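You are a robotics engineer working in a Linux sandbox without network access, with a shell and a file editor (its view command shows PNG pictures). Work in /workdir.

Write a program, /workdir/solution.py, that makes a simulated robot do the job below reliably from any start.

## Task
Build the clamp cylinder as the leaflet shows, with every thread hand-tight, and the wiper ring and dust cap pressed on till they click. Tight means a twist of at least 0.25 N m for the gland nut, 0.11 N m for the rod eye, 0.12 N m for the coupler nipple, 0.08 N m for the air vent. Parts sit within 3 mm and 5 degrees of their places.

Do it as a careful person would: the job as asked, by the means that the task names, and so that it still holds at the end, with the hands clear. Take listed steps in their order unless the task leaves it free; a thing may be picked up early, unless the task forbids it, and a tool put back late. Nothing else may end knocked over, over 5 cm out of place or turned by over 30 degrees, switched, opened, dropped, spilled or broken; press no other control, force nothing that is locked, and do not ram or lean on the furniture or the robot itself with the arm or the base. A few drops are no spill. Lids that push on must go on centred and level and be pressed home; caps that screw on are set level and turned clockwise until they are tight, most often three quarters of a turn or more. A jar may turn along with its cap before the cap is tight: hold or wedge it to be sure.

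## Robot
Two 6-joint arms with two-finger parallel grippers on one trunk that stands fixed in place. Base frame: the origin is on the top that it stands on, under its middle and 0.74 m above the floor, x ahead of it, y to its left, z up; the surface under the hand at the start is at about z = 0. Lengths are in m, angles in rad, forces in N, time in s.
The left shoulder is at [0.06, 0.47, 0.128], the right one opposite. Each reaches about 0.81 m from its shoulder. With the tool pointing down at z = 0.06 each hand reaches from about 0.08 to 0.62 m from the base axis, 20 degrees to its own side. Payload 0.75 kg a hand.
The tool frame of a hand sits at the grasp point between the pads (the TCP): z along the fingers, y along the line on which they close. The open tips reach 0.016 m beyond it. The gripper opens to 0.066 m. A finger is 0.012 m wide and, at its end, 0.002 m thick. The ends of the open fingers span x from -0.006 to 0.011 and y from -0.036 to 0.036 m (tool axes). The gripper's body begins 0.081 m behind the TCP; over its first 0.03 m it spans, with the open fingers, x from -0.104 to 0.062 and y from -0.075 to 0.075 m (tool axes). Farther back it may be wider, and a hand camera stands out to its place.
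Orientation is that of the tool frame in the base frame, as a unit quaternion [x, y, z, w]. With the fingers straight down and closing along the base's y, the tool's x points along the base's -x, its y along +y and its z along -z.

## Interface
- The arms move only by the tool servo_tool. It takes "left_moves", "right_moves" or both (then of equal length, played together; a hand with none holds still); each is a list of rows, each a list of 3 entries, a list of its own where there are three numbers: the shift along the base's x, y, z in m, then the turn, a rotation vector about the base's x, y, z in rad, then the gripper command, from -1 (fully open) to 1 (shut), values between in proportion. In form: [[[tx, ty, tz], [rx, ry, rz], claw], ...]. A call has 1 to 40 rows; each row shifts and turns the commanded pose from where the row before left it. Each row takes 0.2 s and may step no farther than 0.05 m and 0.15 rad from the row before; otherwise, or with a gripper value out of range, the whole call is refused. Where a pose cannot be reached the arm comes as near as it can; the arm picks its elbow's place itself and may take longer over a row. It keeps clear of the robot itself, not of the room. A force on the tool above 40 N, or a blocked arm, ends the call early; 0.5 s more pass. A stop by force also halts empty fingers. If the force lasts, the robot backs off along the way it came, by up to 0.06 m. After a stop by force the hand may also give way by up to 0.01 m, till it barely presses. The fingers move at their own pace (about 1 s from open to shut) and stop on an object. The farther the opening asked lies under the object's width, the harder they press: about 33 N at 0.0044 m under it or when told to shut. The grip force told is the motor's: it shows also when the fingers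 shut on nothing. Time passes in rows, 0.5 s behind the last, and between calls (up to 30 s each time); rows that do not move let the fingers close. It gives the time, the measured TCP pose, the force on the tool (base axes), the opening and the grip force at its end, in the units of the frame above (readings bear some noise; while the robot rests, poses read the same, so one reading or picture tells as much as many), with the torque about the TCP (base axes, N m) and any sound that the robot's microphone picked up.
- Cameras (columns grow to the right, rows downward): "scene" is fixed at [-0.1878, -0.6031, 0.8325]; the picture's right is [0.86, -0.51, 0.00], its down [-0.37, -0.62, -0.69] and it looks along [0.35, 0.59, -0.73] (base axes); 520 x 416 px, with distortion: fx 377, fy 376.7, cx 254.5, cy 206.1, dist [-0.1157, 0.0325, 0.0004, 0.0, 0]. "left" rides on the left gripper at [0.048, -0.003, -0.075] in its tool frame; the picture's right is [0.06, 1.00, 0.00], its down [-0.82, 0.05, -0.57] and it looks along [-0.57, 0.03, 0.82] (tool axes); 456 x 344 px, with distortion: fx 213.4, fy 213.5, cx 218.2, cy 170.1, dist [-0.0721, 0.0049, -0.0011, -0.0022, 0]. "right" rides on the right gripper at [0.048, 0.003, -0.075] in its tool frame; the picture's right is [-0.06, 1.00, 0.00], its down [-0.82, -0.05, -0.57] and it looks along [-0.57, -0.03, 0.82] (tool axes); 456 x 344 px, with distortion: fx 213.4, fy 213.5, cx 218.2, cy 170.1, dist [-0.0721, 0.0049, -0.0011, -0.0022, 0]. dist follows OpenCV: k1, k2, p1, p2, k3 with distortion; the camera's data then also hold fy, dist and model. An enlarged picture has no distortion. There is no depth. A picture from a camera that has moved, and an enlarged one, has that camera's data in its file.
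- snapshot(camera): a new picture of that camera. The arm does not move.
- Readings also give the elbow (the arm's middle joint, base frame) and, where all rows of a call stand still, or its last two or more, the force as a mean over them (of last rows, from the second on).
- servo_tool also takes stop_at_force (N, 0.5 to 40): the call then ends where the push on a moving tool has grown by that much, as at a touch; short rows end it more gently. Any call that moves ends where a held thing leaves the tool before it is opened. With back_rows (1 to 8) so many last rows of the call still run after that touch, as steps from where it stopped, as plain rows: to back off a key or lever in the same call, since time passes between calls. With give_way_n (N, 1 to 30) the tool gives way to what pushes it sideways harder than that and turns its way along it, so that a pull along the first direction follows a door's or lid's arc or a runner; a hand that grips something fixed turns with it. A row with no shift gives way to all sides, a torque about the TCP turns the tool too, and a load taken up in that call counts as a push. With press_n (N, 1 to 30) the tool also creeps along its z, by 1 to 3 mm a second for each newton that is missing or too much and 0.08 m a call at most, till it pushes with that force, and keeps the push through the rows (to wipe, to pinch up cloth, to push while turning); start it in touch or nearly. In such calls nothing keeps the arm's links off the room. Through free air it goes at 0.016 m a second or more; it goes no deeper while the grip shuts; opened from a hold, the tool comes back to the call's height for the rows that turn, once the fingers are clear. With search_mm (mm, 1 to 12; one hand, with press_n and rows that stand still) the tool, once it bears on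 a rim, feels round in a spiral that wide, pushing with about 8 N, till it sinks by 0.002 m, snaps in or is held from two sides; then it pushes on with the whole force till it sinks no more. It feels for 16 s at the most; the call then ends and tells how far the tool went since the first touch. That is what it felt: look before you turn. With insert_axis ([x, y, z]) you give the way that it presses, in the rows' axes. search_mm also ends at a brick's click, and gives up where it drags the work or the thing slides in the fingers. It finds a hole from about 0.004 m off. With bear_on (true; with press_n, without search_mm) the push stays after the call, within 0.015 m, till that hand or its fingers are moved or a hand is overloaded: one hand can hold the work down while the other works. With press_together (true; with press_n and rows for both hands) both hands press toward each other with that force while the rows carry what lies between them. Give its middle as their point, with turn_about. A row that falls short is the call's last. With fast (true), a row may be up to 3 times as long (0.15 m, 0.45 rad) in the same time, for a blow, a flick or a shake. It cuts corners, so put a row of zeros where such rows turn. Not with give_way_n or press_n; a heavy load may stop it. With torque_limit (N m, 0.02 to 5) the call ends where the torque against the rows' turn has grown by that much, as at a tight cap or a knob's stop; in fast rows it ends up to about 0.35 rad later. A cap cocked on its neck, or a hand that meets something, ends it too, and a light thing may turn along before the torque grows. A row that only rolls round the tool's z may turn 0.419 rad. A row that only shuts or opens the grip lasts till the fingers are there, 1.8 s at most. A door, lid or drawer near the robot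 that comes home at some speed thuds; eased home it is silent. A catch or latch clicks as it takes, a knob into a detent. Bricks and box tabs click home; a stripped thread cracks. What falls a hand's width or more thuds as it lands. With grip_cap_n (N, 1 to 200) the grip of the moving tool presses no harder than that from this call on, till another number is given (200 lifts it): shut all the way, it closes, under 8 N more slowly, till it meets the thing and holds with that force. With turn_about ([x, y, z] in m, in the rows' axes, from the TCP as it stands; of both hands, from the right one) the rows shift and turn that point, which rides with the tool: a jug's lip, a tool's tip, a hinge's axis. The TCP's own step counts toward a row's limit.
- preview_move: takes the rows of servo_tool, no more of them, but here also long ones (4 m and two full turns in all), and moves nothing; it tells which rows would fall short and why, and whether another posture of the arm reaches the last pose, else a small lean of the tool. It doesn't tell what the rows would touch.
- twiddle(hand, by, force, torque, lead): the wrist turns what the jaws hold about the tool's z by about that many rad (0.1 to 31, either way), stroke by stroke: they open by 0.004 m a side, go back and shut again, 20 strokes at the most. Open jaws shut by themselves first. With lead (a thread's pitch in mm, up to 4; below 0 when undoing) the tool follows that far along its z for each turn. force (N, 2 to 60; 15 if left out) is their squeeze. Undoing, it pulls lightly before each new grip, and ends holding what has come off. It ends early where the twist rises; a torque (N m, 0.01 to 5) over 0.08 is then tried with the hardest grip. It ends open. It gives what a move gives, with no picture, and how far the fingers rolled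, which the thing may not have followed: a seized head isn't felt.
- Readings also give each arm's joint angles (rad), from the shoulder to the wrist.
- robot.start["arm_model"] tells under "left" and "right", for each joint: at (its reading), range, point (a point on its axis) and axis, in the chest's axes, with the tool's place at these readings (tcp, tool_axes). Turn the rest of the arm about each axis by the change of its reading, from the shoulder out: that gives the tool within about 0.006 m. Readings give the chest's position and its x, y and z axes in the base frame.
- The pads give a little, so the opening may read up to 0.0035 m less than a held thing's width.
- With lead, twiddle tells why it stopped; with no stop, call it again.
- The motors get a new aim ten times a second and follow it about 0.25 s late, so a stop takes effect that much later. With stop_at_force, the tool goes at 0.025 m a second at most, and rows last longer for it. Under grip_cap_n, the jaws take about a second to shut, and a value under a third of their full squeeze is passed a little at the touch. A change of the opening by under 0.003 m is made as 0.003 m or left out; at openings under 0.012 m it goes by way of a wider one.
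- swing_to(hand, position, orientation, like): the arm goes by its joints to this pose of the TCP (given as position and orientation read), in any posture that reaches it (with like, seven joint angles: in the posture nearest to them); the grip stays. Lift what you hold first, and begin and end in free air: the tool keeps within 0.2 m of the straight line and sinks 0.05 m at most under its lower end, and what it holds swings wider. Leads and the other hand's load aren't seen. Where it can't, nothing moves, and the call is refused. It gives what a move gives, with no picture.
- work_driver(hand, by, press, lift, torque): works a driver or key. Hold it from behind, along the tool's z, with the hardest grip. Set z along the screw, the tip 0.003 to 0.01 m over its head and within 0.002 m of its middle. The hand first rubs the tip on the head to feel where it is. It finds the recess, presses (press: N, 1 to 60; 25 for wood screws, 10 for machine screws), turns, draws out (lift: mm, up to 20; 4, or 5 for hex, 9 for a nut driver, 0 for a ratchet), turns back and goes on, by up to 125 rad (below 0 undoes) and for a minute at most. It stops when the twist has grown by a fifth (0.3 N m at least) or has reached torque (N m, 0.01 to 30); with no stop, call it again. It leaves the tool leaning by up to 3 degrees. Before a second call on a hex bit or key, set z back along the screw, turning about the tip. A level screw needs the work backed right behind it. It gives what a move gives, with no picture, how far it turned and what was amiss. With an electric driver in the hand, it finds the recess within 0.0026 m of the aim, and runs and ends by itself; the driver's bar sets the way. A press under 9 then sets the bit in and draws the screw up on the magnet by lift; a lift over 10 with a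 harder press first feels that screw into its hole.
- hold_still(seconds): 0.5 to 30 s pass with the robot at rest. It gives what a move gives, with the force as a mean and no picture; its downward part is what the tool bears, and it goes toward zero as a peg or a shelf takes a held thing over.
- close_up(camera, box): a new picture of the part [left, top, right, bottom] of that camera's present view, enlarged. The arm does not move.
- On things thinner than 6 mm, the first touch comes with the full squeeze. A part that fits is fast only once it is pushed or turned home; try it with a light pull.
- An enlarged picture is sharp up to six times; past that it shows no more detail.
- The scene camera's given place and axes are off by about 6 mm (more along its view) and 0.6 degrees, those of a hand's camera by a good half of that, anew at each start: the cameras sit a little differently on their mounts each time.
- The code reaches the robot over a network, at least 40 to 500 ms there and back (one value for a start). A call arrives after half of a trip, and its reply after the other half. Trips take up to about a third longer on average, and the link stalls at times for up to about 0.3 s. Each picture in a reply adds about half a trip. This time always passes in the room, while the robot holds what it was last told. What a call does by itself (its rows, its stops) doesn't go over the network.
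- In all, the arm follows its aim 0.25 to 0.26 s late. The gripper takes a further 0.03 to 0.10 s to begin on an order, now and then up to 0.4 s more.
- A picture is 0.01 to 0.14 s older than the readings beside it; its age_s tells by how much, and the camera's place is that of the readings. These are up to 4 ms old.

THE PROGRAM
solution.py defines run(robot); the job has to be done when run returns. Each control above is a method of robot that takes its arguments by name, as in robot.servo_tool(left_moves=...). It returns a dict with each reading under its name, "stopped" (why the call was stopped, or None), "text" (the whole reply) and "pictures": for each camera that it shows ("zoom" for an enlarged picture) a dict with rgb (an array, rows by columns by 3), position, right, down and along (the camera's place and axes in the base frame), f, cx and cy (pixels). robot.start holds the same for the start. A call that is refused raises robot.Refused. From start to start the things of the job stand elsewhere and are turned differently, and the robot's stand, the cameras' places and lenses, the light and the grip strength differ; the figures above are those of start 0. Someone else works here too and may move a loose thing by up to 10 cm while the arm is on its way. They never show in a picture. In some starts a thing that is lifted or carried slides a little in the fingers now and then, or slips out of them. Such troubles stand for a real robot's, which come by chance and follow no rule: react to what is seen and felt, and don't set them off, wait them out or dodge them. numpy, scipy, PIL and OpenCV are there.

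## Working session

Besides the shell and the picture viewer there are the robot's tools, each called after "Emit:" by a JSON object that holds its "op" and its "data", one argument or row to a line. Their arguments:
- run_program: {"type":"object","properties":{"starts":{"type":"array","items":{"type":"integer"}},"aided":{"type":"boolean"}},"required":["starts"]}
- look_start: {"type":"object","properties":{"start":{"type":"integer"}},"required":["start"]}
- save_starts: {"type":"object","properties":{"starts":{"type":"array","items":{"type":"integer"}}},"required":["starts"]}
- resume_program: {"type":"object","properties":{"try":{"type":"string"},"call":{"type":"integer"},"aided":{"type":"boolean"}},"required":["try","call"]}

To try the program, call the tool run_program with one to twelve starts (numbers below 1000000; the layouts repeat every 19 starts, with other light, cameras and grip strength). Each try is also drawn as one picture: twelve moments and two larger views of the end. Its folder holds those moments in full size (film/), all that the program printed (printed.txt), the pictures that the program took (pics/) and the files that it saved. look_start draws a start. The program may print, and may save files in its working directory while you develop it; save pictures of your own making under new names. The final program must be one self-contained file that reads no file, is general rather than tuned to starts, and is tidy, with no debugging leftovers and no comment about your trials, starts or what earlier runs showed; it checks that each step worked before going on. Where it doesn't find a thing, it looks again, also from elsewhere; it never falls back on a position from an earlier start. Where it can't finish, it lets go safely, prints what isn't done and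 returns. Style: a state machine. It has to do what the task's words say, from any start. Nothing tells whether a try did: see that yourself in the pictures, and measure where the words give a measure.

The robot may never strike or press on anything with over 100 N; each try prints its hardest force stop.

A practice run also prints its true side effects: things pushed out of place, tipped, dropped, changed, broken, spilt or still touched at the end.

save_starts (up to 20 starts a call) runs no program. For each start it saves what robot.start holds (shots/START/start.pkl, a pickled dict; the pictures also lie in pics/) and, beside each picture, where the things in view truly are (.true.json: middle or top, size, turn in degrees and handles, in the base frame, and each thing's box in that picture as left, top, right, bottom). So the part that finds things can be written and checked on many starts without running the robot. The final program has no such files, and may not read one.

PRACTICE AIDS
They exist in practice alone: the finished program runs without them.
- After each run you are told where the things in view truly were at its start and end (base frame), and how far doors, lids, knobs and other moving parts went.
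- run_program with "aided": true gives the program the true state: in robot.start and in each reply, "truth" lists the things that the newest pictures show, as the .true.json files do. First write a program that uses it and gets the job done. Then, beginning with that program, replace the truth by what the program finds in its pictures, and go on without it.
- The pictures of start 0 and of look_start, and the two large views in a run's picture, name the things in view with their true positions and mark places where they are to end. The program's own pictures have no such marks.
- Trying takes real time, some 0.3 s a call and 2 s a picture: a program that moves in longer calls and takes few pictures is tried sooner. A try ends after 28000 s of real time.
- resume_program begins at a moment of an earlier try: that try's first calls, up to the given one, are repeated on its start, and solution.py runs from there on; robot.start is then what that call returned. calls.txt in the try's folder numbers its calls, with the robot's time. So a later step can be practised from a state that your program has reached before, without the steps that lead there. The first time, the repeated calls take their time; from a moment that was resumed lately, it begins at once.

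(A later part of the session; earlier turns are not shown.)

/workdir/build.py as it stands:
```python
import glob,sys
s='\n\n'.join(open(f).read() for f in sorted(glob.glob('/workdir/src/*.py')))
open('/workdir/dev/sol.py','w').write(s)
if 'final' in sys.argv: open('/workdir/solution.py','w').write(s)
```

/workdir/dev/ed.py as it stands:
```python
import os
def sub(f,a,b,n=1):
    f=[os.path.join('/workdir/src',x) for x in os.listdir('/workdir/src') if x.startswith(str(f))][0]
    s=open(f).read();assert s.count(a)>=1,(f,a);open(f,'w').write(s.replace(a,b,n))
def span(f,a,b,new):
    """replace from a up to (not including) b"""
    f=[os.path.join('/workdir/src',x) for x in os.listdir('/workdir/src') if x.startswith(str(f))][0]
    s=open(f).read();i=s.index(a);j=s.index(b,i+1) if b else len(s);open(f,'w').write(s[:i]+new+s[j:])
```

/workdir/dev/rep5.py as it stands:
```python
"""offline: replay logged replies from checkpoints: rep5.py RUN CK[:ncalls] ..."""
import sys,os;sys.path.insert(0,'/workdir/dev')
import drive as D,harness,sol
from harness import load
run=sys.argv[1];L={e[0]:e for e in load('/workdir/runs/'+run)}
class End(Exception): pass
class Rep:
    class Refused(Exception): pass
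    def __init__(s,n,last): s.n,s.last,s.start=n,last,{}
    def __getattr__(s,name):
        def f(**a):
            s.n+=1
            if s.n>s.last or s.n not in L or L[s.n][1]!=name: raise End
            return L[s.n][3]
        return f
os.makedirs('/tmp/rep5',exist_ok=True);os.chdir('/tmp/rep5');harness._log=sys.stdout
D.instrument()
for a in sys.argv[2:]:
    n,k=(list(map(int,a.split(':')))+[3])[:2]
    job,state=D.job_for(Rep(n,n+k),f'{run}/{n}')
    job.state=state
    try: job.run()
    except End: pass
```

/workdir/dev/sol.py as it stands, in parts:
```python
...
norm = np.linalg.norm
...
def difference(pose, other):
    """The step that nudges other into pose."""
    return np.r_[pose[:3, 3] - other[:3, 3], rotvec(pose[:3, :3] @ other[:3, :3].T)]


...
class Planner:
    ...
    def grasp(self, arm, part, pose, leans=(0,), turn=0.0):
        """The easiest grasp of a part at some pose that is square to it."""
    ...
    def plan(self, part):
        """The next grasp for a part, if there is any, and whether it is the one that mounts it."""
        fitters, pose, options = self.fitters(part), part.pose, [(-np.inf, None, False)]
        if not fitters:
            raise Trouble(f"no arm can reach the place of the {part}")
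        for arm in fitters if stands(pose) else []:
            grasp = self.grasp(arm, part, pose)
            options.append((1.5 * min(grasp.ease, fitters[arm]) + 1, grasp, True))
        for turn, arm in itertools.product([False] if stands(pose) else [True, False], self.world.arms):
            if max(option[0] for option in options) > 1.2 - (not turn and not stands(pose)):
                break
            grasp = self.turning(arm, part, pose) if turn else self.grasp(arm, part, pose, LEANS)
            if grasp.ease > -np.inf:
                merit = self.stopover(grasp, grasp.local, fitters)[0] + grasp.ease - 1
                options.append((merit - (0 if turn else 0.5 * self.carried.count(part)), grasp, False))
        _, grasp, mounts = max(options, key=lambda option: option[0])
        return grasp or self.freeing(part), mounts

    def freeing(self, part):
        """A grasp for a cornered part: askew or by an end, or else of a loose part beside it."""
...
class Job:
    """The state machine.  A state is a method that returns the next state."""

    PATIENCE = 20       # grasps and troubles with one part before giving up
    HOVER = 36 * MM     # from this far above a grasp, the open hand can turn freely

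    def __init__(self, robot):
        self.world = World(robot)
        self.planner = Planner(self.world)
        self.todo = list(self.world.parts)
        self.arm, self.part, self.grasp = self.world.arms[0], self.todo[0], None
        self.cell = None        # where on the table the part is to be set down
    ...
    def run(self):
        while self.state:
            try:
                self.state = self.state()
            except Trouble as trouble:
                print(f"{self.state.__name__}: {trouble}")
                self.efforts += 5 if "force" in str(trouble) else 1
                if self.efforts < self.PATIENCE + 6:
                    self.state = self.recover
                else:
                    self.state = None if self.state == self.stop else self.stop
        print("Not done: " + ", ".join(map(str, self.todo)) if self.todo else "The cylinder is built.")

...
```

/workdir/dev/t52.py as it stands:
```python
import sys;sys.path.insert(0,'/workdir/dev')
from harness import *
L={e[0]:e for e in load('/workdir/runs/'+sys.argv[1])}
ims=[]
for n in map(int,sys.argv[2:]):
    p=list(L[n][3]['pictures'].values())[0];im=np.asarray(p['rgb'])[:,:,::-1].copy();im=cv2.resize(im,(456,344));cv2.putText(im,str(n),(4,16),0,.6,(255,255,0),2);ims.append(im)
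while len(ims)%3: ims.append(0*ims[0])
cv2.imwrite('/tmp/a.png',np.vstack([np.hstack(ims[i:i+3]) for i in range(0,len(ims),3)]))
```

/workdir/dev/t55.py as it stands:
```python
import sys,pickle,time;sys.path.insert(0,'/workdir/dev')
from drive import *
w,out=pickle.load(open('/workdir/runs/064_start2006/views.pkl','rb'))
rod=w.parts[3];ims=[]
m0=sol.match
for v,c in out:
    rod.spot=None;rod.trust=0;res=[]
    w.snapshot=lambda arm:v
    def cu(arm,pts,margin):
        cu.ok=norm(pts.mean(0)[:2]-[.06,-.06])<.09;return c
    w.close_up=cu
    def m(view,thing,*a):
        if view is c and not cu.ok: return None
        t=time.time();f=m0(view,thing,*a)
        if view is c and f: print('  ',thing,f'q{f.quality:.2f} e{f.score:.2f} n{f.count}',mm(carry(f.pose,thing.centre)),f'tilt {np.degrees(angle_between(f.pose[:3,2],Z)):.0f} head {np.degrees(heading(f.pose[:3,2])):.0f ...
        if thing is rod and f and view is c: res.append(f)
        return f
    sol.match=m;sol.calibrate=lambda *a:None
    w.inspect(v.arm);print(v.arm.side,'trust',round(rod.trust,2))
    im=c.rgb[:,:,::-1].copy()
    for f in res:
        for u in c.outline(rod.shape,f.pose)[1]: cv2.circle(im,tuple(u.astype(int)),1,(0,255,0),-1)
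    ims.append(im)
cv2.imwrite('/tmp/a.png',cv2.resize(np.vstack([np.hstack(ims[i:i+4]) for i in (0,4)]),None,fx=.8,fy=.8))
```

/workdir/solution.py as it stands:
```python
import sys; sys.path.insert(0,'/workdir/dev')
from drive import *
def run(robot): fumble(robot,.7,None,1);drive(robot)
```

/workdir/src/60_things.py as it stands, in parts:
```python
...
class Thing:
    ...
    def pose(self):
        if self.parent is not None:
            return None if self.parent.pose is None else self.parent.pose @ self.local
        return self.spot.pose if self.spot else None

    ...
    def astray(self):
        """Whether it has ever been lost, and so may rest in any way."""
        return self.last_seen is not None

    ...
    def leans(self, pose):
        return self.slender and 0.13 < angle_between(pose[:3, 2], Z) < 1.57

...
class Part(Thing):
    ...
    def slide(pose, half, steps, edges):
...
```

View /tmp/a.png

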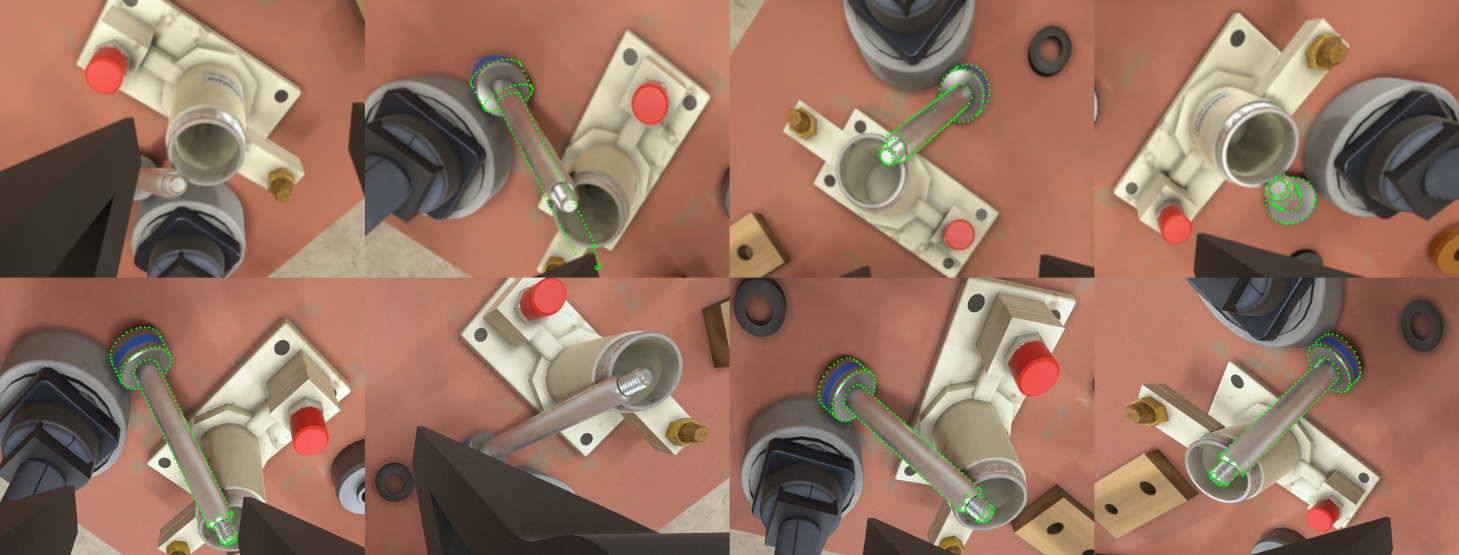

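```bash
cd /workdir; sed -n '/FUMBLE gland/,/SKIPPED/p' runs/067_start18/dbg.txt | grep "zoom.*gland\|^==\|plan" | tail -14 | cut -c1-130;  cd dev; python3 t52.py 067_start18 817 822 860
```

```text
   zoom 1027 gland nut q0.71 e0.64 n341 [  -5.3 -272.4   19.6] 
   zoom 1030 gland nut q0.24 e0.21 n132 [134.9 -17.4  29. ] 
   zoom 1033 gland nut q0.21 e0.20 n35 [190.1 -41.7  29. ] 
   zoom 1043 gland nut q0.35 e0.18 n263 [  -5.9 -265.5   28.9] 
   zoom 1046 gland nut q0.71 e0.36 n95 [205.2 -43.3  28.9] 
   plan right yaw 5.50 lean 0.87 turn 1.6 ease 0.74 gap 66.0 mounts False cpu 49.4
== pick gland nut call 1054 t1946 [  -5.4 -272.4   39. ] tilt 180.0
   zoom 1057 gland nut q0.69 e0.48 n312 [  -5.9 -270.7   20.3] [-0.5  1.7  0.8  1.4  2.9 -0.3]
== stop_over gland nut call 1063 t1982 [  -5.  -271.2   76.2] tilt 179.5
== set_down gland nut call 1064 t1991 [ 289.  -340.5   56.7] tilt 90.6
   zoom 1075 gland nut q1.10 e0.79 n483 [ 287.6 -321.5   28.7] [-4.  -1.3 -0.3  1.9 -0.  -2.2]
== choose gland nut call 1075 t2000 [ 287.4 -341.    29. ] tilt 90.0
   plan right yaw 5.50 lean 0.87 turn 1.6 ease -inf gap 66.0 mounts False cpu 0.0
== stop gland nut call 1075 t2000 [ 287.4 -341.    29. ] tilt 90.0
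```

View /tmp/a.png

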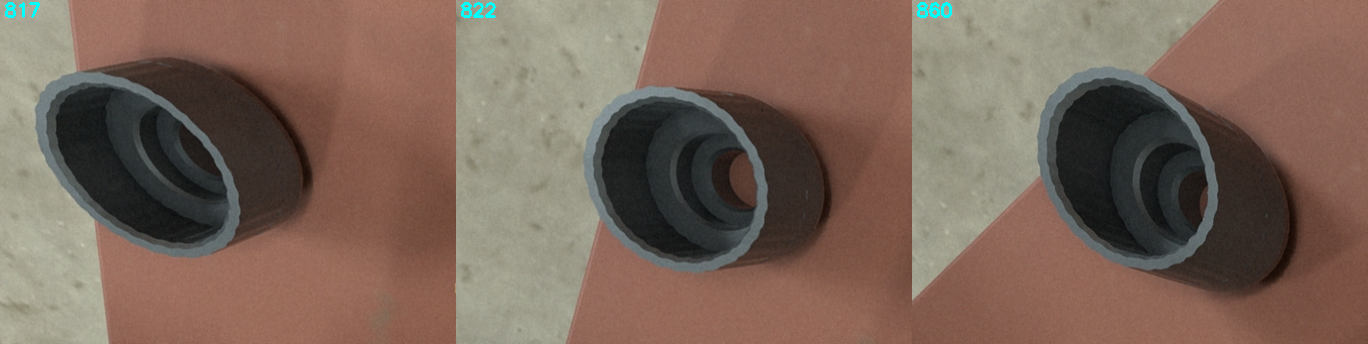

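```bash
cd /workdir/dev; python3 - <<'E'
from ed import *
sub(80,"PATIENCE = 20       #","PATIENCE = 30       #")
sub(80,'''self.efforts += 5 if "force" in str(trouble) else 1
                if self.efforts < self.PATIENCE + 6:''','''self.efforts += 8 if "force" in str(trouble) else 1
                if self.efforts < self.PATIENCE + 9:''')
sub(70,'''        return grasp or self.freeing(part), mounts
''','''        if grasp is None or grasp.ease < -1:
            other = self.freeing(part)
            if grasp is None or other and other.ease > grasp.ease:
                return other, False
        return grasp, mounts
''')
E
cd ..; python3 build.py; cd dev; ls ../runs/067_start11/ck*cap* ../runs/067_start11/ck*spring* | sed 's/.*ck_//' | tr '\n' ' '; python3 rep5.py 067_start11 397:0 402:0 407:0 | cut -c1-150; grep -h "plan" ../runs/06[01]*/dbg.txt | awk '{print $10}' | sort -g | head -24 | tr '\n' ' '
```

```text
0379_choose_cap.pkl 0387_stop_over_cap.pkl 0391_choose_cap.pkl 0397_choose_cap.pkl 0402_choose_cap.pkl 0407_choose_cap.pkl 0412_choose_cap.pkl 0417_choose_cap.pkl 0422_choose_cap.pkl 0427_choose_cap.pkl 0432_choose_cap.pkl 0437_choose_cap.pkl 0442_choose_cap.pkl 0583_choose_spring.pkl 0593_stop_over_spring.pkl 0604_choose_spring.pkl 0615_insert_spring.pkl 0620_choose_spring.pkl 0625_choose_spring.pkl 0630_choose_spring.pkl 0635_choose_spring.pkl 0640_choose_spring.pkl 0645_choose_spring.pkl 0650_choose_spring.pkl 0655_choose_spring.pkl 0660_choose_spring.pkl 0665_choose_spring.pkl 0670_choose_spring.pkl == choose dust cap call 397 t712 [  28.1 -328.6   22.6] tilt 180.0
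   plan right yaw 2.62 lean -0.3 turn 0.0 ease -1.17 gap 42.8 mounts False cpu 17.1
== pick dust cap call 397 t712 [  28.1 -328.6   22.6] tilt 180.0
== choose dust cap call 402 t739 [  28.1 -328.6   22.6] tilt 180.0
   plan right yaw 2.62 lean -0.3 turn 0.0 ease -1.67 gap 42.8 mounts False cpu 17.5
== pick dust cap call 402 t739 [  28.1 -328.6   22.6] tilt 180.0
== choose dust cap call 407 t764 [  28.1 -328.6   22.6] tilt 180.0
   plan right yaw 2.62 lean -0.3 turn 0.0 ease -2.17 gap 42.8 mounts False cpu 17.7
== pick dust cap call 407 t764 [  28.1 -328.6   22.6] tilt 180.0
-5.67 -5.67 -5.17 -4.67 -4.17 -3.67 -3.17 -2.67 -2.17 -1.67 -0.87 -0.58 -0.47 -0.34 -0.32 -0.26 -0.24 -0.18 -0.16 0.00 0.18 0.21 0.25 0.30 
```

```bash
cd /workdir/dev; python3 - <<'E'
from ed import *
sub(70,'''        if grasp is None or grasp.ease < -1:
            other = self.freeing(part)
            if grasp is None or other and other.ease > grasp.ease:
                return other, False
        return grasp, mounts
''','''        return grasp or self.freeing(part), mounts
''')
E
cd ..; diff -r dev/src_before_C src; python3 build.py; python3 build.py final; wc solution.py; awk 'length>110 {print FILENAME": "FNR}' src/*.py; python3 -m pyflakes solution.py 2>&1 | head; sed -n 1,40p solution.py; grep -n "open(\|pickle\|truth\|/workdir\|imwrite" solution.py
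```

```text
diff -r dev/src_before_C/30_shapes.py src/30_shapes.py
43c43
<                        for x, y, z in ((212, -96, 0), (212, 96, 0), (222, 96, 267), (222, 80, 267))])],
---
>                        for x, y, z in ((212, -96, 0), (212, 96, 0), (224, 96, 267), (224, 90, 267))])],
diff -r dev/src_before_C/60_things.py src/60_things.py
10c10
<     at a tilt below 0 it lies on its edge.
---
>     at a tilt below 0 it lies on its edge.  A slender thing can also lean on something.
20c20
<         self.tilts, self.turned = np.radians(tilts), turned
---
>         self.tilts, self.turned, self.slender = np.radians(tilts), turned, bool(self.size[2] > 3 * self.size[0])
40a41,45
>     @property
>     def astray(self):
>         """Whether it has ever been lost, and so may rest in any way."""
>         return self.last_seen is not None
> 
57a63,70
>     def leans(self, pose):
>         return self.slender and 0.13 < angle_between(pose[:3, 2], Z) < 1.57
> 
>     def off_prop(self, pose, others):
>         """If it leans, how far its upper half is from just touching the nearest of some bodies."""
>         upper = self.points[self.points[:, 2] > self.centre[2]]
>         return abs(clearance(carry(pose, upper), others)) if self.leans(pose) else 0.0
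> 
59,61c72,76
<         """The resting poses that show its middle at a pixel, or its foot if it is slender."""
<         anchors = [self.centre] + [0.15 * self.centre] * int(self.size[2] > 3 * self.size[0])
<         for anchor, tilt in itertools.product(anchors, self.tilts[:1 if self.last_seen is None else None]):
---
>         """The resting poses that show its middle at a pixel, or a point nearer its foot if it is slender."""
>         shares, tilts = [1] + [0.15] * self.slender, self.tilts[:None if self.astray else 1]
>         if self.slender and self.astray:
>             shares, tilts = shares + [0.55], np.r_[tilts, np.radians([18, 32, 46, 62, 80])]
>         for share, tilt in itertools.product(shares, tilts):
65c80
<                 point = carry(pose, anchor)
---
>                 point = carry(pose, share * self.centre)
70c85,86
<         tilt = self.tilts[np.argmin(abs(abs(self.tilts) - angle_between(pose[:3, 2], Z)))]
---
>         tilt = angle_between(pose[:3, 2], Z)
>         tilt = tilt if self.leans(pose) else self.tilts[np.argmin(abs(abs(self.tilts) - tilt))]
146c162,173
<     found = sorted((slide(pose, reach, 8, False) for pose in guesses), key=lambda f: -f[0])
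---
>     def propped(pose, half):
>         """Swings a leaning thing about the line of sight and toward it, until it meets edges and a prop."""
>         ray = unit(pose[:3, 3] - view.pose[:3, 3])
>         for toward, sway in ((0, 0.25), (1, 0.6), (0, 0.12), (1, 0.12)):
>             axis = unit(np.cross(ray, pose[:3, 2])) if toward else ray
>             swung = [slide(thing.levelled(nudged(pose, np.r_[0, 0, 0, axis * angle])), half, 6, True)
>                      for angle in np.linspace(-sway, sway, 13)]
>             pose = max(swung, key=lambda f: f[0] - 12 * thing.off_prop(f[1], others))[1]
>         return pose
> 
>     found = sorted((slide(pose, reach, 8, thing.slender and thing.astray) for pose in guesses),
>                    key=lambda f: -f[0])
149,151c176,179
<         scale = view.pixel_size(carry(pose, thing.centre))
<         pose = slide(pose, max(reach / 5, 3 * MM / scale), 6, True)[1]
<         fit = Fit(view, thing.shape, pose, spread, others, reach=max(2 * MM, thing.size.max() / 25))
---
>         half = max(reach / 5, 3 * MM / view.pixel_size(carry(pose, thing.centre)))
>         pose = propped(pose, half) if thing.leans(pose) else slide(pose, half, 6, True)[1]
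>         loose = np.maximum(spread, np.array([0, 0, 3 * MM, 0.04, 0.04, 0]) * thing.leans(pose))
>         fit = Fit(view, thing.shape, pose, loose, others, reach=max(2 * MM, thing.size.max() / 25))
153a182
>         fit.quality -= 10 * max(0, thing.off_prop(fit.pose, others) - 3 * MM)
diff -r dev/src_before_C/65_world.py src/65_world.py
68c68
<                 or norm(difference(pose, thing.pose)[3:]) > 0.3:
---
>                 or norm(difference(pose, thing.pose)[3:]) > 0.3 or thing.leans(pose) or thing.leans(thing.pose):
72c72
<         if fit.score > 0.3:
---
>         if fit.score > 0.3 and not thing.leans(pose):
127c127,128
<         close = self.close_up(view.arm, view.on_level(pixels, 0.02), 15 * MM)
---
>         wide = any(thing.slender and thing.astray and thing.trust <= SURE for thing in likely)
>         close = self.close_up(view.arm, view.on_level(pixels, 0.02), (100 if wide else 15) * MM)
diff -r dev/src_before_C/70_plan.py src/70_plan.py
176c176
<             tilt = next(tilt for tilt in abs(part.tilts) if abs(tilt - was) < 0.24)
---
>             tilt = min(abs(part.tilts), key=lambda tilt: max(abs(tilt - was), 0.24))
diff -r dev/src_before_C/80_job.py src/80_job.py
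6c6
<     PATIENCE = 20       # grasps and troubles with one part before giving up
---
>     PATIENCE = 30       # grasps and troubles with one part before giving up
28,29c28,29
<                 self.efforts += 1
<                 if self.efforts < self.PATIENCE + 4:
---
>                 self.efforts += 8 if "force" in str(trouble) else 1
>                 if self.efforts < self.PATIENCE + 9:
  2128  12561 102105 solution.py
src/60_things.py: 20
src/65_world.py: 68
python3.13: No module named pyflakes
"""Builds the clamp cylinder with two arms, guided by their hand cameras.

The parts are found by colour and measured by fitting their edges.  The same
measurements calibrate the arms.  A state machine then mounts part after part
in the leaflet's order and checks each step before it goes on.
"""
import functools
import itertools

import cv2
import numpy as np
from scipy.spatial import ConvexHull
from scipy.spatial.transform import Rotation

MM = 1e-3
PI = np.pi
X, Y, Z = np.eye(3)
norm = np.linalg.norm


# ---------------------------------------------------------------- poses

def rot(vector):
    """The rotation matrix of a rotation vector."""
    return cv2.Rodrigues(np.array(vector, float))[0]


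def rotvec(matrix):
    """The rotation vector of a rotation matrix."""
    m = matrix
    v = np.array([m[2, 1] - m[1, 2], m[0, 2] - m[2, 0], m[1, 0] - m[0, 1]]) / 2
    sin, cos = norm(v), (m[0, 0] + m[1, 1] + m[2, 2] - 1) / 2
    if cos < -0.99:
        return Rotation.from_matrix(m[:3, :3]).as_rotvec()
    return v * np.arctan2(sin, cos) / sin if sin > 1e-12 else v


def frame(position=(0, 0, 0), rotation=np.eye(3)):
    pose = np.eye(4)
    pose[:3, :3], pose[:3, 3] = rotation, position
```

```bash
cd /workdir/dev; python3 - <<'E'
from ed import *
sub(60,'''        self.tilts, self.turned, self.slender = np.radians(tilts), turned, bool(self.size[2] > 3 * self.size[0])
''','''        self.slender = bool(self.size[2] > 3 * self.size[0])
        self.tilts, self.turned = np.radians(tilts), turned
''')
sub(60,'''    def astray(self):
        """Whether it has ever been lost, and so may rest in any way."""
        return self.last_seen is not None
''','''    def may_lean(self):
        return self.slender and self.last_seen is not None
''')
sub(60,"A slender thing can also lean on something.","Once lost, a slender thing may also lean on something.")
sub(60,"return self.slender and 0.13 <","return self.may_lean and 0.13 <")
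sub(60,'''        shares, tilts = [1] + [0.15] * self.slender, self.tilts[:None if self.astray else 1]
        if self.slender and self.astray:''','''        shares, tilts = [1] + [0.15] * self.slender, self.tilts[:1 if self.last_seen is None else None]
        if self.may_lean:''')
sub(60,'''    found = sorted((slide(pose, reach, 8, thing.slender and thing.astray) for pose in guesses),
                   key=lambda f: -f[0])
''','''    found = sorted((slide(pose, reach, 8, thing.may_lean) for pose in guesses), key=lambda f: -f[0])
''')
sub(65,"thing.slender and thing.astray and thing.trust","thing.may_lean and thing.trust")
sub(65,'''        if thing.spot is None or norm(pose[:3, 3] - thing.pose[:3, 3]) > doubt \\
                or norm(difference(pose, thing.pose)[3:]) > 0.3 or thing.leans(pose) or thing.leans(thing.pose):
''','''        if thing.spot is None or thing.leans(pose) or thing.leans(thing.pose) \\
                or norm((pose - thing.pose)[:3, 3]) > doubt or norm(difference(pose, thing.pose)[3:]) > 0.3:
''')
E
cd ..; grep -n astray src/*; python3 build.py; python3 build.py final; awk 'length>110 {print FILENAME": "FNR}' src/*.py; cd dev; sed -i 's/^rod=w.parts\[3\];ims=\[\]/rod=w.parts[3];ims=[];out=out[2:5]/' t55.py; python3 t55.py | grep "rod q"; python3 rep5.py 066_start5 107:0 | tail -2 | cut -c1-120; cp ../solution.py final_068.py
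```

```text
   piston rod q1.07 e0.68 n158 [ 79.4 -55.3  74.1] tilt 35 head -84 t7.9
   piston rod q1.15 e0.63 n149 [ 79.1 -55.3  76.1] tilt 35 head -84 t6.5
   piston rod q0.97 e0.68 n179 [ 79.1 -56.   75.7] tilt 35 head -83 t7.3
Traceback (most recent call last):
  File "/workdir/dev/t55.py", line 24, in <module>
    cv2.imwrite('/tmp/a.png',cv2.resize(np.vstack([np.hstack(ims[i:i+4]) for i in (0,4)]),None,fx=.8,fy=.8))
                                                   ~~~~~~~~~^^^^^^^^^^^^
    return _nx.concatenate(arrs, 1, dtype=dtype, casting=casting)
           ~~~~~~~~~~~~~~~^^^^^^^^^^^^^^^^^^^^^^^^^^^^^^^^^^^^^^^
ValueError: need at least one array to concatenate
Traceback (most recent call last):
  File "/workdir/dev/rep5.py", line 20, in <module>
    job,state=D.job_for(Rep(n,n+k),f'{run}/{n}')
              ~~~~~~~~~^^^^^^^^^^^^^^^^^^^^^^^^^
  File "/workdir/dev/drive.py", line 66, in job_for
    n,job,nm=pickle.load(open(sorted(glob.glob(f'/workdir/runs/{run}*/ck_{int(n):04d}*.pkl'))[0],'rb'))
                              ~~~~~~~~~~~~~~~~~~~~~~~~~~~~~~~~~~~~~~~~~~~~~~~~~~~~~~~~~~~~~~~^^^
IndexError: list index out of range
```

Emit:
{"op": "run_program", "data": {
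  "starts": [2011,2012,2013,2014,2015,2016,2017,2018,2019,2020,2021,2022]
}}

```text
start 2011: the program ran to its end; ended at 1377 s after 756 calls; force stops 0; side effects: none; picture: runs/068_start2011/film.png
truly, at the start (base frame, m): cylinder body middle [0.204, 0.225, 0.056], turned 91.0 degrees; piston rod middle [0.068, 0.28, 0.08], turned -121.0 degrees; stop tube middle [0.058, 0.072, 0.015], turned 32.0 degrees; return spring middle [0.263, 0.403, 0.027], turned 37.0 degrees; guide bush middle [0.339, 0.229, 0.011], turned -172.0 degrees; rod seal middle [0.086, 0.179, 0.004], turned -53.0 degrees; coupler nipple middle [0.166, -0.37, 0.011], turned -94.0 degrees; air vent middle [0.277, -0.068, 0.009], turned -30.0 degrees; dust cap middle [0.382, -0.137, 0.011], turned -15.0 degrees; gland nut middle [0.174, 0.065, 0.02], turned 116.0 degrees; wiper ring middle [0.004, -0.19, 0.006], turned -59.0 degrees; rod eye middle [0.34, 0.038, 0.011], turned -67.0 degrees; leaflet middle [0.501, 0.219, 0.133], turned -94.0 degrees
truly, at the end (base frame, m): cylinder body middle [0.202, 0.228, 0.056], turned 92.0 degrees; piston rod middle [0.202, 0.216, 0.104], turned -107.0 degrees; guide bush middle [0.202, 0.216, 0.109], turned 172.0 degrees; rod seal middle [0.203, 0.216, 0.124], turned -65.0 degrees; air vent middle [0.204, 0.156, 0.095], turned -73.0 degrees; dust cap middle [0.2, 0.29, 0.076], turned 47.0 degrees; gland nut middle [0.202, 0.216, 0.119], turned -73.0 degrees; wiper ring middle [0.202, 0.216, 0.139], turned -74.0 degrees; rod eye middle [0.202, 0.216, 0.195], turned 92.0 degrees; leaflet middle [0.501, 0.219, 0.133], turned -94.0 degrees
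The cylinder is built.

start 2012: the program ran to its end; ended at 1513 s after 904 calls; force stops 0; side effects: none; picture: runs/068_start2012/film.png
truly, at the start (base frame, m): cylinder body middle [0.31, -0.066, 0.056], turned 100.0 degrees; piston rod middle [0.124, 0.03, 0.08], turned 48.0 degrees; stop tube middle [0.265, 0.103, 0.015], turned 126.0 degrees; return spring middle [-0.002, 0.279, 0.027], turned 39.0 degrees; guide bush middle [0.237, 0.358, 0.011], turned -159.0 degrees; rod seal middle [0.321, 0.335, 0.004], turned -10.0 degrees; coupler nipple middle [0.193, 0.061, 0.011], turned -53.0 degrees; air vent middle [0.223, -0.058, 0.009], turned 91.0 degrees; dust cap middle [0.16, -0.387, 0.011], turned 19.0 degrees; gland nut middle [0.182, -0.288, 0.02], turned 175.0 degrees; wiper ring middle [0.432, -0.269, 0.006], turned -3.0 degrees; rod eye middle [0.134, -0.099, 0.011], turned 143.0 degrees; leaflet middle [0.487, 0.192, 0.133], turned -91.0 degrees; fitting holder middle [0.1, -0.225, 0.01], turned -90.0 degrees
truly, at the end (base frame, m): cylinder body middle [0.309, -0.069, 0.056], turned 98.0 degrees; piston rod middle [0.31, -0.08, 0.104], turned -92.0 degrees; return spring middle [0.311, -0.08, 0.071], turned -128.0 degrees; coupler nipple middle [0.299, -0.007, 0.063], turned -136.0 degrees; air vent middle [0.319, -0.14, 0.095], turned 28.0 degrees; dust cap middle [0.299, -0.007, 0.076], turned -55.0 degrees; gland nut middle [0.31, -0.08, 0.119], turned -16.0 degrees; wiper ring middle [0.31, -0.08, 0.139], turned 27.0 degrees; rod eye middle [0.31, -0.08, 0.195], turned -80.0 degrees; leaflet middle [0.487, 0.192, 0.133], turned -91.0 degrees; fitting holder middle [0.1, -0.225, 0.01], turned -90.0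 degrees
The cylinder is built.

start 2013: the program ran to its end; ended at 1362 s after 852 calls; force stops 0; side effects: none; picture: runs/068_start2013/film.png
truly, at the start (base frame, m): cylinder body middle [0.237, -0.069, 0.056], turned -25.0 degrees; piston rod middle [0.085, 0.034, 0.08], turned 169.0 degrees; stop tube middle [0.286, 0.18, 0.015], turned -157.0 degrees; return spring middle [0.303, 0.082, 0.027], turned 64.0 degrees; guide bush middle [0.219, 0.198, 0.011], turned -122.0 degrees; rod seal middle [0.179, 0.105, 0.004], turned -89.0 degrees; coupler nipple middle [0.232, 0.107, 0.011], turned -32.0 degrees; dust cap middle [0.338, -0.187, 0.011], turned 115.0 degrees; gland nut middle [0.145, -0.355, 0.02], turned 26.0 degrees; wiper ring middle [0.09, -0.068, 0.006], turned -103.0 degrees; rod eye middle [0.219, -0.215, 0.011], turned 35.0 degrees; leaflet middle [0.483, 0.087, 0.133], turned -80.0 degrees; fitting holder middle [0.1, -0.225, 0.01], turned -90.0 degrees
truly, at the end (base frame, m): cylinder body middle [0.233, -0.075, 0.056], turned -28.0 degrees; piston rod middle [0.223, -0.07, 0.104], turned 127.0 degrees; return spring middle [0.223, -0.071, 0.071], turned -49.0 degrees; guide bush middle [0.223, -0.07, 0.109], turned -165.0 degrees; rod seal middle [0.223, -0.07, 0.124], turned -135.0 degrees; coupler nipple middle [0.289, -0.104, 0.063], turned 100.0 degrees; air vent middle [0.17, -0.042, 0.095], turned 177.0 degrees; dust cap middle [0.289, -0.104, 0.076], turned 127.0 degrees; gland nut middle [0.223, -0.07, 0.119], turned -179.0 degrees; wiper ring middle [0.223, -0.07, 0.139], turned 150.0 degrees; rod eye middle [0.223, -0.07, 0.195], turned 154.0 degrees; fitting holder middle [0.1, -0.225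, 0.01], turned -90.0 degrees
pick: the return spring is not where it was
The cylinder is built.

start 2014: the program ran to its end; ended at 1392 s after 871 calls; force stops 0; side effects: none; picture: runs/068_start2014/film.png
truly, at the start (base frame, m): cylinder body middle [0.146, 0.085, 0.056], turned 169.0 degrees; piston rod middle [0.275, 0.221, 0.08], turned 23.0 degrees; stop tube middle [0.133, 0.175, 0.015], turned 11.0 degrees; return spring middle [0.21, 0.484, 0.027], turned 54.0 degrees; guide bush middle [0.249, 0.354, 0.011], turned -60.0 degrees; rod seal middle [-0.016, 0.342, 0.004], turned 60.0 degrees; coupler nipple middle [0.318, -0.318, 0.011], turned 7.0 degrees; air vent middle [0.004, -0.335, 0.009], turned -106.0 degrees; dust cap middle [0.288, -0.42, 0.011], turned 97.0 degrees; gland nut middle [0.314, -0.064, 0.02], turned 106.0 degrees; wiper ring middle [0.204, -0.043, 0.006], turned 122.0 degrees; rod eye middle [0.039, -0.128, 0.011], turned -89.0 degrees; leaflet middle [0.489, 0.137, 0.133], turned -97.0 degrees; fitting holder middle [0.1, -0.225, 0.01], turned -90.0 degrees
truly, at the end (base frame, m): cylinder body middle [0.145, 0.088, 0.056], turned 169.0 degrees; piston rod middle [0.157, 0.085, 0.104], turned -108.0 degrees; return spring middle [0.158, 0.086, 0.071], turned -129.0 degrees; guide bush middle [0.156, 0.086, 0.109], turned -103.0 degrees; coupler nipple middle [0.084, 0.099, 0.063], turned 74.0 degrees; air vent middle [0.215, 0.074, 0.095], turned 31.0 degrees; dust cap middle [0.084, 0.099, 0.076], turned -164.0 degrees; gland nut middle [0.157, 0.085, 0.119], turned -1.0 degrees; wiper ring middle [0.157, 0.085, 0.139], turned 120.0 degrees; rod eye middle [0.157, 0.085, 0.195],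 turned -10.0 degrees; leaflet middle [0.489, 0.137, 0.133], turned -97.0 degrees; fitting holder middle [0.1, -0.225, 0.01], turned -90.0 degrees
The cylinder is built.

start 2015: the program ran to its end; ended at 1627 s after 990 calls; force stops 0; side effects: none; picture: runs/068_start2015/film.png
truly, at the start (base frame, m): cylinder body middle [0.425, -0.159, 0.056], turned 62.0 degrees; piston rod middle [0.196, 0.27, 0.08], turned 32.0 degrees; stop tube middle [0.181, -0.031, 0.015], turned -26.0 degrees; return spring middle [0.02, 0.154, 0.027], turned 31.0 degrees; guide bush middle [0.278, 0.397, 0.011], turned 74.0 degrees; rod seal middle [0.078, 0.144, 0.004], turned -89.0 degrees; coupler nipple middle [0.251, 0.066, 0.011], turned 114.0 degrees; air vent middle [0.139, -0.128, 0.009], turned 122.0 degrees; dust cap middle [0.177, -0.309, 0.011], turned -146.0 degrees; gland nut middle [0.239, -0.109, 0.02], turned 86.0 degrees; wiper ring middle [0.205, -0.437, 0.006], turned -74.0 degrees; rod eye middle [0.02, -0.19, 0.011], turned 79.0 degrees; fitting holder middle [0.1, -0.225, 0.01], turned -90.0 degrees; leaflet middle [0.471, 0.235, 0.133], turned -89.0 degrees
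truly, at the end (base frame, m): cylinder body middle [0.425, -0.159, 0.056], turned 62.0 degrees; piston rod middle [0.419, -0.169, 0.104], turned 170.0 degrees; return spring middle [0.42, -0.169, 0.071], turned 93.0 degrees; guide bush middle [0.42, -0.169, 0.109], turned -1.0 degrees; rod seal middle [0.419, -0.169, 0.124], turned 62.0 degrees; air vent middle [0.391, -0.222, 0.095], turned 89.0 degrees; gland nut middle [0.42, -0.169, 0.119], turned -135.0 degrees; wiper ring middle [0.42, -0.169, 0.139], turned -46.0 degrees; rod eye middle [0.419, -0.169, 0.195], turned -118.0 degrees; leaflet middle [0.471, 0.235, 0.133], turned -89.0 degrees; fitting holder middle [0.1, -0.225, 0.01], turned -90.0 degrees
pick: stopped in row 8 (right hand): the held thing left the tool; the commanded pose is now the measured one
pick: the return spring is not where it was
The cylinder is built.

start 2016: the program ran to its end; ended at 1458 s after 867 calls; force stops 0; side effects: none; picture: runs/068_start2016/film.png
truly, at the start (base frame, m): cylinder body middle [0.125, -0.046, 0.056], turned -103.0 degrees; piston rod middle [0.064, 0.305, 0.08], turned -123.0 degrees; stop tube middle [0.289, 0.328, 0.015], turned -139.0 degrees; return spring middle [0.208, 0.27, 0.027], turned -102.0 degrees; guide bush middle [0.316, 0.149, 0.011], turned 169.0 degrees; rod seal middle [0.219, 0.007, 0.004], turned 9.0 degrees; coupler nipple middle [0.318, -0.021, 0.011], turned -120.0 degrees; air vent middle [0.211, -0.285, 0.009], turned -71.0 degrees; dust cap middle [0.1, -0.336, 0.011], turned -80.0 degrees; gland nut middle [0.386, -0.252, 0.02], turned 179.0 degrees; wiper ring middle [0.255, -0.088, 0.006], turned -62.0 degrees; rod eye middle [0.021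, -0.238, 0.011], turned 21.0 degrees; leaflet middle [0.507, 0.202, 0.133], turned -88.0 degrees; fitting holder middle [0.1, -0.225, 0.01], turned -90.0 degrees
truly, at the end (base frame, m): cylinder body middle [0.125, -0.048, 0.056], turned -104.0 degrees; piston rod middle [0.128, -0.037, 0.104], turned -122.0 degrees; coupler nipple middle [0.11, -0.109, 0.063], turned -180.0 degrees; air vent middle [0.142, 0.021, 0.095], turned 180.0 degrees; dust cap middle [0.11, -0.109, 0.076], turned -89.0 degrees; gland nut middle [0.128, -0.037, 0.119], turned 17.0 degrees; wiper ring middle [0.128, -0.037, 0.139], turned -31.0 degrees; rod eye middle [0.128, -0.037, 0.195], turned 75.0 degrees; leaflet middle [0.507, 0.202, 0.133], turned -88.0 degrees; fitting holder middle [0.1, -0.225, 0.01], turned -90.0 degrees
pick: the wiper ring is not where it was
The cylinder is built.

start 2017: the program ran to its end; ended at 1916 s after 1096 calls; force stops 1, the hardest at 49 N; side effects: none; picture: runs/068_start2017/film.png
truly, at the start (base frame, m): cylinder body middle [0.12, 0.099, 0.056], turned 79.0 degrees; piston rod middle [0.248, 0.113, 0.08], turned -116.0 degrees; stop tube middle [0.254, 0.195, 0.015], turned 157.0 degrees; return spring middle [0.199, 0.318, 0.027], turned 142.0 degrees; guide bush middle [0.286, 0.46, 0.011], turned 23.0 degrees; rod seal middle [0.097, 0.33, 0.004], turned 89.0 degrees; coupler nipple middle [0.11, -0.309, 0.011], turned -35.0 degrees; air vent middle [0.252, 0.038, 0.009], turned 62.0 degrees; dust cap middle [0.226, -0.218, 0.011], turned 9.0 degrees; gland nut middle [0.148, -0.065, 0.02], turned -61.0 degrees; wiper ring middle [0.263, -0.118, 0.006], turned 118.0 degrees; rod eye middle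 [-0.002, -0.296, 0.011], turned 94.0 degrees; leaflet middle [0.47, 0.273, 0.133], turned -89.0 degrees; fitting holder middle [0.1, -0.225, 0.01], turned -90.0 degrees
truly, at the end (base frame, m): cylinder body middle [0.175, 0.087, 0.056], turned 107.0 degrees; piston rod middle [0.178, 0.076, 0.104], turned 69.0 degrees; guide bush middle [0.179, 0.076, 0.109], turned -21.0 degrees; rod seal middle [0.179, 0.076, 0.124], turned -27.0 degrees; air vent middle [0.196, 0.019, 0.095], turned 179.0 degrees; dust cap middle [0.158, 0.147, 0.076], turned -1.0 degrees; gland nut middle [0.179, 0.076, 0.119], turned 110.0 degrees; wiper ring middle [0.179, 0.076, 0.139], turned -28.0 degrees; rod eye middle [0.178, 0.076, 0.195], turned 106.0 degrees; leaflet middle [0.47, 0.273, 0.133], turned -89.0 degrees; fitting holder middle [0.1, -0.225, 0.01], turned -90.0 degrees
set_down: the air vent is not where it was
pick: stopped in row 8 (right hand): the held thing left the tool; the commanded pose is now the measured one
pick: the stop tube is not where it was
insert: stopped in row 3 (left hand): the held thing left the tool; the commanded pose is now the measured one
insert: the rod seal catches on its way
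stop_over: stopped in row 10 (left hand): the force on the tool passed its limit at 49 N (the readings are from after the stop); the commanded pose is now the measured one
recover: stopped in row 4 (left hand): the held thing left the tool; the commanded pose is now the measured one
choose: the rod seal is nowhere to be seen
check: the cylinder body is not in its place
The cylinder is built.

start 2018: the program ran to its end; ended at 1435 s after 854 calls; force stops 0; side effects: none; picture: runs/068_start2018/film.png
truly, at the start (base frame, m): cylinder body middle [0.048, 0.177, 0.056], turned -81.0 degrees; piston rod middle [0.307, 0.1, 0.08], turned -133.0 degrees; stop tube middle [0.226, 0.18, 0.015], turned -12.0 degrees; return spring middle [0.244, 0.312, 0.027], turned 4.0 degrees; guide bush middle [0.148, 0.28, 0.011], turned 10.0 degrees; rod seal middle [0.185, -0.028, 0.004], turned 64.0 degrees; coupler nipple middle [0.194, -0.444, 0.011], turned -144.0 degrees; air vent middle [0.233, -0.074, 0.009], turned -91.0 degrees; dust cap middle [0.324, -0.259, 0.011], turned -84.0 degrees; gland nut middle [0.273, -0.002, 0.02], turned -167.0 degrees; wiper ring middle [0.388, -0.315, 0.006], turned -151.0 degrees; rod eye middle [0.13, -0.345, 0.011], turned -103.0 degrees; leaflet middle [0.484, 0.212, 0.133], turned -86.0 degrees; fitting holder middle [0.1, -0.225, 0.01], turned -90.0 degrees
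truly, at the end (base frame, m): cylinder body middle [0.048, 0.18, 0.056], turned -81.0 degrees; piston rod middle [0.047, 0.191, 0.104], turned 35.0 degrees; stop tube middle [0.048, 0.191, 0.059], turned 159.0 degrees; return spring middle [0.047, 0.19, 0.071], turned 162.0 degrees; guide bush middle [0.047, 0.191, 0.109], turned -5.0 degrees; rod seal middle [0.047, 0.191, 0.124], turned -123.0 degrees; air vent middle [0.038, 0.251, 0.095], turned -46.0 degrees; dust cap middle [0.058, 0.118, 0.076], turned -73.0 degrees; gland nut middle [0.047, 0.191, 0.119], turned -42.0 degrees; wiper ring middle [0.047, 0.191, 0.139], turned -106.0 degrees; rod eye middle [0.047, 0.191, 0.195], turned -82.0 degrees; leaflet middle [0.484, 0.212, 0.133], turned -86.0 degrees; fitting holder middle [0.1, -0.225, 0.01], turned -90.0 degrees
The cylinder is built.

start 2019: the program ran to its end; ended at 1908 s after 1209 calls; force stops 0; side effects: none; picture: runs/068_start2019/film.png
truly, at the start (base frame, m): cylinder body middle [0.011, 0.162, 0.056], turned 91.0 degrees; piston rod middle [0.141, -0.067, 0.08], turned 33.0 degrees; stop tube middle [0.246, 0.298, 0.015], turned 112.0 degrees; return spring middle [0.114, 0.132, 0.027], turned -107.0 degrees; guide bush middle [0.259, 0.187, 0.011], turned 72.0 degrees; rod seal middle [0.191, 0.067, 0.004], turned 56.0 degrees; coupler nipple middle [0.267, -0.365, 0.011], turned 153.0 degrees; air vent middle [0.207, -0.365, 0.009], turned -77.0 degrees; dust cap middle [0.206, -0.08, 0.011], turned -141.0 degrees; gland nut middle [0.304, -0.148, 0.02], turned 95.0 degrees; wiper ring middle [0.015, -0.226, 0.006], turned 162.0 degrees; rod eye middle [0.22, -0.225, 0.011], turned 90.0 degrees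; leaflet middle [0.479, 0.089, 0.133], turned -97.0 degrees; fitting holder middle [0.1, -0.225, 0.01], turned -90.0 degrees
truly, at the end (base frame, m): cylinder body middle [0.009, 0.171, 0.056], turned 88.0 degrees; piston rod middle [0.01, 0.159, 0.104], turned -135.0 degrees; return spring middle [0.008, 0.16, 0.071], turned 91.0 degrees; guide bush middle [0.009, 0.159, 0.109], turned 59.0 degrees; rod seal middle [0.01, 0.159, 0.124], turned -109.0 degrees; coupler nipple middle [0.011, 0.233, 0.063], turned -1.0 degrees; air vent middle [0.007, 0.099, 0.095], turned -47.0 degrees; dust cap middle [0.011, 0.233, 0.076], turned 157.0 degrees; gland nut middle [0.009, 0.159, 0.119], turned -113.0 degrees; wiper ring middle [0.009, 0.159, 0.139], turned 118.0 degrees; rod eye middle [0.01, 0.159, 0.195], turned -93.0 degrees; fitting holder middle [0.1, -0.225, 0.01], turned -90.0 degrees
set_down: the air vent is not where it was
The cylinder is built.

start 2020: the program ran to its end; ended at 1539 s after 886 calls; force stops 0; side effects: none; picture: runs/068_start2020/film.png
truly, at the start (base frame, m): cylinder body middle [0.274, -0.076, 0.056], turned 122.0 degrees; piston rod middle [0.044, 0.328, 0.08], turned -54.0 degrees; stop tube middle [0.085, 0.16, 0.015], turned 82.0 degrees; return spring middle [0.153, 0.185, 0.027], turned -119.0 degrees; guide bush middle [0.23, 0.213, 0.011], turned 89.0 degrees; rod seal middle [0.15, 0.071, 0.004], turned -134.0 degrees; coupler nipple middle [0.137, -0.262, 0.012], turned -179.0 degrees; air vent middle [0.132, 0.013, 0.009], turned -70.0 degrees; dust cap middle [0.073, -0.156, 0.011], turned -161.0 degrees; gland nut middle [0.193, -0.345, 0.02], turned 13.0 degrees; wiper ring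 middle [0.005, -0.276, 0.006], turned 90.0 degrees; rod eye middle [0.258, -0.244, 0.011], turned 11.0 degrees; leaflet middle [0.478, 0.107, 0.133], turned -88.0 degrees; fitting holder middle [0.099, -0.258, 0.01], turned -90.0 degrees
truly, at the end (base frame, m): cylinder body middle [0.272, -0.079, 0.056], turned 123.0 degrees; piston rod middle [0.279, -0.089, 0.104], turned -4.0 degrees; stop tube middle [0.279, -0.088, 0.059], turned -37.0 degrees; return spring middle [0.279, -0.087, 0.071], turned -145.0 degrees; guide bush middle [0.278, -0.089, 0.109], turned 15.0 degrees; rod seal middle [0.279, -0.089, 0.124], turned 105.0 degrees; coupler nipple middle [0.238, -0.027, 0.063], turned -119.0 degrees; air vent middle [0.311, -0.139, 0.095], turned 106.0 degrees; dust cap middle [0.238, -0.027, 0.076], turned -161.0 degrees; gland nut middle [0.278, -0.089, 0.119], turned -160.0 degrees; wiper ring middle [0.278, -0.089, 0.139], turned 45.0 degrees; rod eye middle [0.279, -0.089, 0.195], turned -56.0 degrees; fitting holder middle [0.097, -0.258, 0.01], turned -90.0 degrees
The cylinder is built.

start 2021: the program ran to its end; ended at 1540 s after 869 calls; force stops 0; side effects: none; picture: runs/068_start2021/film.png
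truly, at the start (base frame, m): cylinder body middle [0.186, -0.061, 0.056], turned -104.0 degrees; piston rod middle [0.272, 0.357, 0.08], turned 119.0 degrees; stop tube middle [0.16, 0.339, 0.015], turned 101.0 degrees; return spring middle [0.1, 0.261, 0.027], turned 24.0 degrees; guide bush middle [0.265, 0.161, 0.011], turned 42.0 degrees; rod seal middle [0.134, 0.094, 0.004], turned -10.0 degrees; coupler nipple middle [0.252, -0.191, 0.011], turned -166.0 degrees; air vent middle [0.214, -0.216, 0.009], turned 73.0 degrees; dust cap middle [0.085, -0.055, 0.011], turned -147.0 degrees; gland nut middle [0.292, -0.079, 0.02], turned -81.0 degrees; wiper ring middle [0.131, -0.334, 0.006], turned -141.0 degrees; rod eye middle [0.004, -0.151, 0.011], turned -95.0 degrees; leaflet middle [0.498, 0.169, 0.133], turned -94.0 degrees; fitting holder middle [0.1, -0.225, 0.01], turned -90.0 degrees
truly, at the end (base frame, m): cylinder body middle [0.182, -0.072, 0.056], turned -104.0 degrees; piston rod middle [0.184, -0.061, 0.104], turned -106.0 degrees; return spring middle [0.183, -0.06, 0.071], turned 46.0 degrees; rod seal middle [0.184, -0.061, 0.124], turned -175.0 degrees; coupler nipple middle [0.167, -0.132, 0.063], turned 119.0 degrees; air vent middle [0.2, -0.002, 0.095], turned 119.0 degrees; dust cap middle [0.167, -0.132, 0.076], turned 109.0 degrees; gland nut middle [0.185, -0.061, 0.119], turned 129.0 degrees; wiper ring middle [0.185, -0.061, 0.139], turned -123.0 degrees; rod eye middle [0.185, -0.061, 0.195], turned -105.0 degrees; leaflet middle [0.498, 0.169, 0.133], turned -94.0 degrees; fitting holder middle [0.1, -0.225, 0.01], turned -90.0 degrees
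The cylinder is built.

start 2022: the program ran to its end; ended at 1271 s after 707 calls; force stops 0; side effects: none; picture: runs/068_start2022/film.png
truly, at the start (base frame, m): cylinder body middle [0.072, 0.209, 0.056], turned -118.0 degrees; piston rod middle [0.185, 0.173, 0.08], turned 6.0 degrees; stop tube middle [0.363, 0.08, 0.015], turned 110.0 degrees; return spring middle [0.289, 0.327, 0.027], turned 108.0 degrees; guide bush middle [0.201, 0.289, 0.011], turned -7.0 degrees; rod seal middle [0.252, 0.126, 0.004], turned 21.0 degrees; coupler nipple middle [0.292, -0.177, 0.011], turned 103.0 degrees; air vent middle [0.239, -0.22, 0.009], turned -103.0 degrees; dust cap middle [0.159, 0.05, 0.011], turned -138.0 degrees; gland nut middle [0.165, -0.05, 0.02], turned -95.0 degrees; wiper ring middle [0.362, -0.179, 0.006], turned -91.0 degrees; rod eye middle [0.035, -0.144, 0.011], turned 164.0 degrees; leaflet middle [0.463, 0.33, 0.133], turned -91.0 degrees
truly, at the end (base frame, m): cylinder body middle [0.07, 0.212, 0.056], turned -117.0 degrees; piston rod middle [0.076, 0.222, 0.104], turned -39.0 degrees; stop tube middle [0.076, 0.221, 0.059], turned 116.0 degrees; rod seal middle [0.076, 0.221, 0.124], turned -32.0 degrees; coupler nipple middle [0.042, 0.156, 0.063], turned 13.0 degrees; dust cap middle [0.042, 0.156, 0.076], turned -148.0 degrees; gland nut middle [0.075, 0.222, 0.119], turned 39.0 degrees; wiper ring middle [0.075, 0.222, 0.139], turned -75.0 degrees; rod eye middle [0.076, 0.222, 0.195], turned 64.0 degrees; leaflet middle [0.463, 0.33, 0.133], turned -91.0 degrees
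pick: the dust cap is not where it was
The cylinder is built.
```

```bash
cd /workdir/runs/068_start2017; ls | tr '\n' ' '; head -3 calls.txt | cut -c1-300; grep -n "stop\|force on\|left the" calls.txt | grep -v "stop_at_force\|torque" | cut -c1-220; ls pics | wc -l
```

```text
calls.txt film film.png pics printed.txt solution.py 1 4.0 s servo_tool
2 8.4 s servo_tool
3 12.2 s servo_tool
536
```

```bash
cd /workdir/runs/068_start2017; ls film | tr '\n' ' '; python3 - <<'E'
import glob,json,cv2,numpy as np
calls=[l.split() for l in open('calls.txt')]
pc=[int(c[0]) for c in calls if c[3] in('snapshot','close_up')]
P=sorted(glob.glob('pics/*.png'),key=lambda f:int(f[5:].split('_')[0]))
print(len(pc),len(P),P[:4],P[-3:],pc[-3:])
for f in P:
    im=cv2.imread(f).astype(int);blue=((im[...,0]>im[...,2]+40)&(im[...,0]>im[...,1]+20)).mean()
    if blue>.04: print(f[5:-9],end=' ')
E
```

```text
00_0s.png 01_53s.png 02_109s.png 03_185s.png 04_301s.png 05_463s.png 06_642s.png 07_836s.png 08_1035s.png 09_1277s.png 10_1576s.png 11_1916s.png 265 268 ['pics/000_scene.png', 'pics/000_left.png', 'pics/000_right.png', 'pics/005_left.png'] ['pics/1152_zoom.png', 'pics/1160_zoom.png', 'pics/1161_zoom.png'] [1086, 1094, 1095]
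021 679 685 687 695 698 704 706 714 746 751 775 789 792 795 810 811 826 
```

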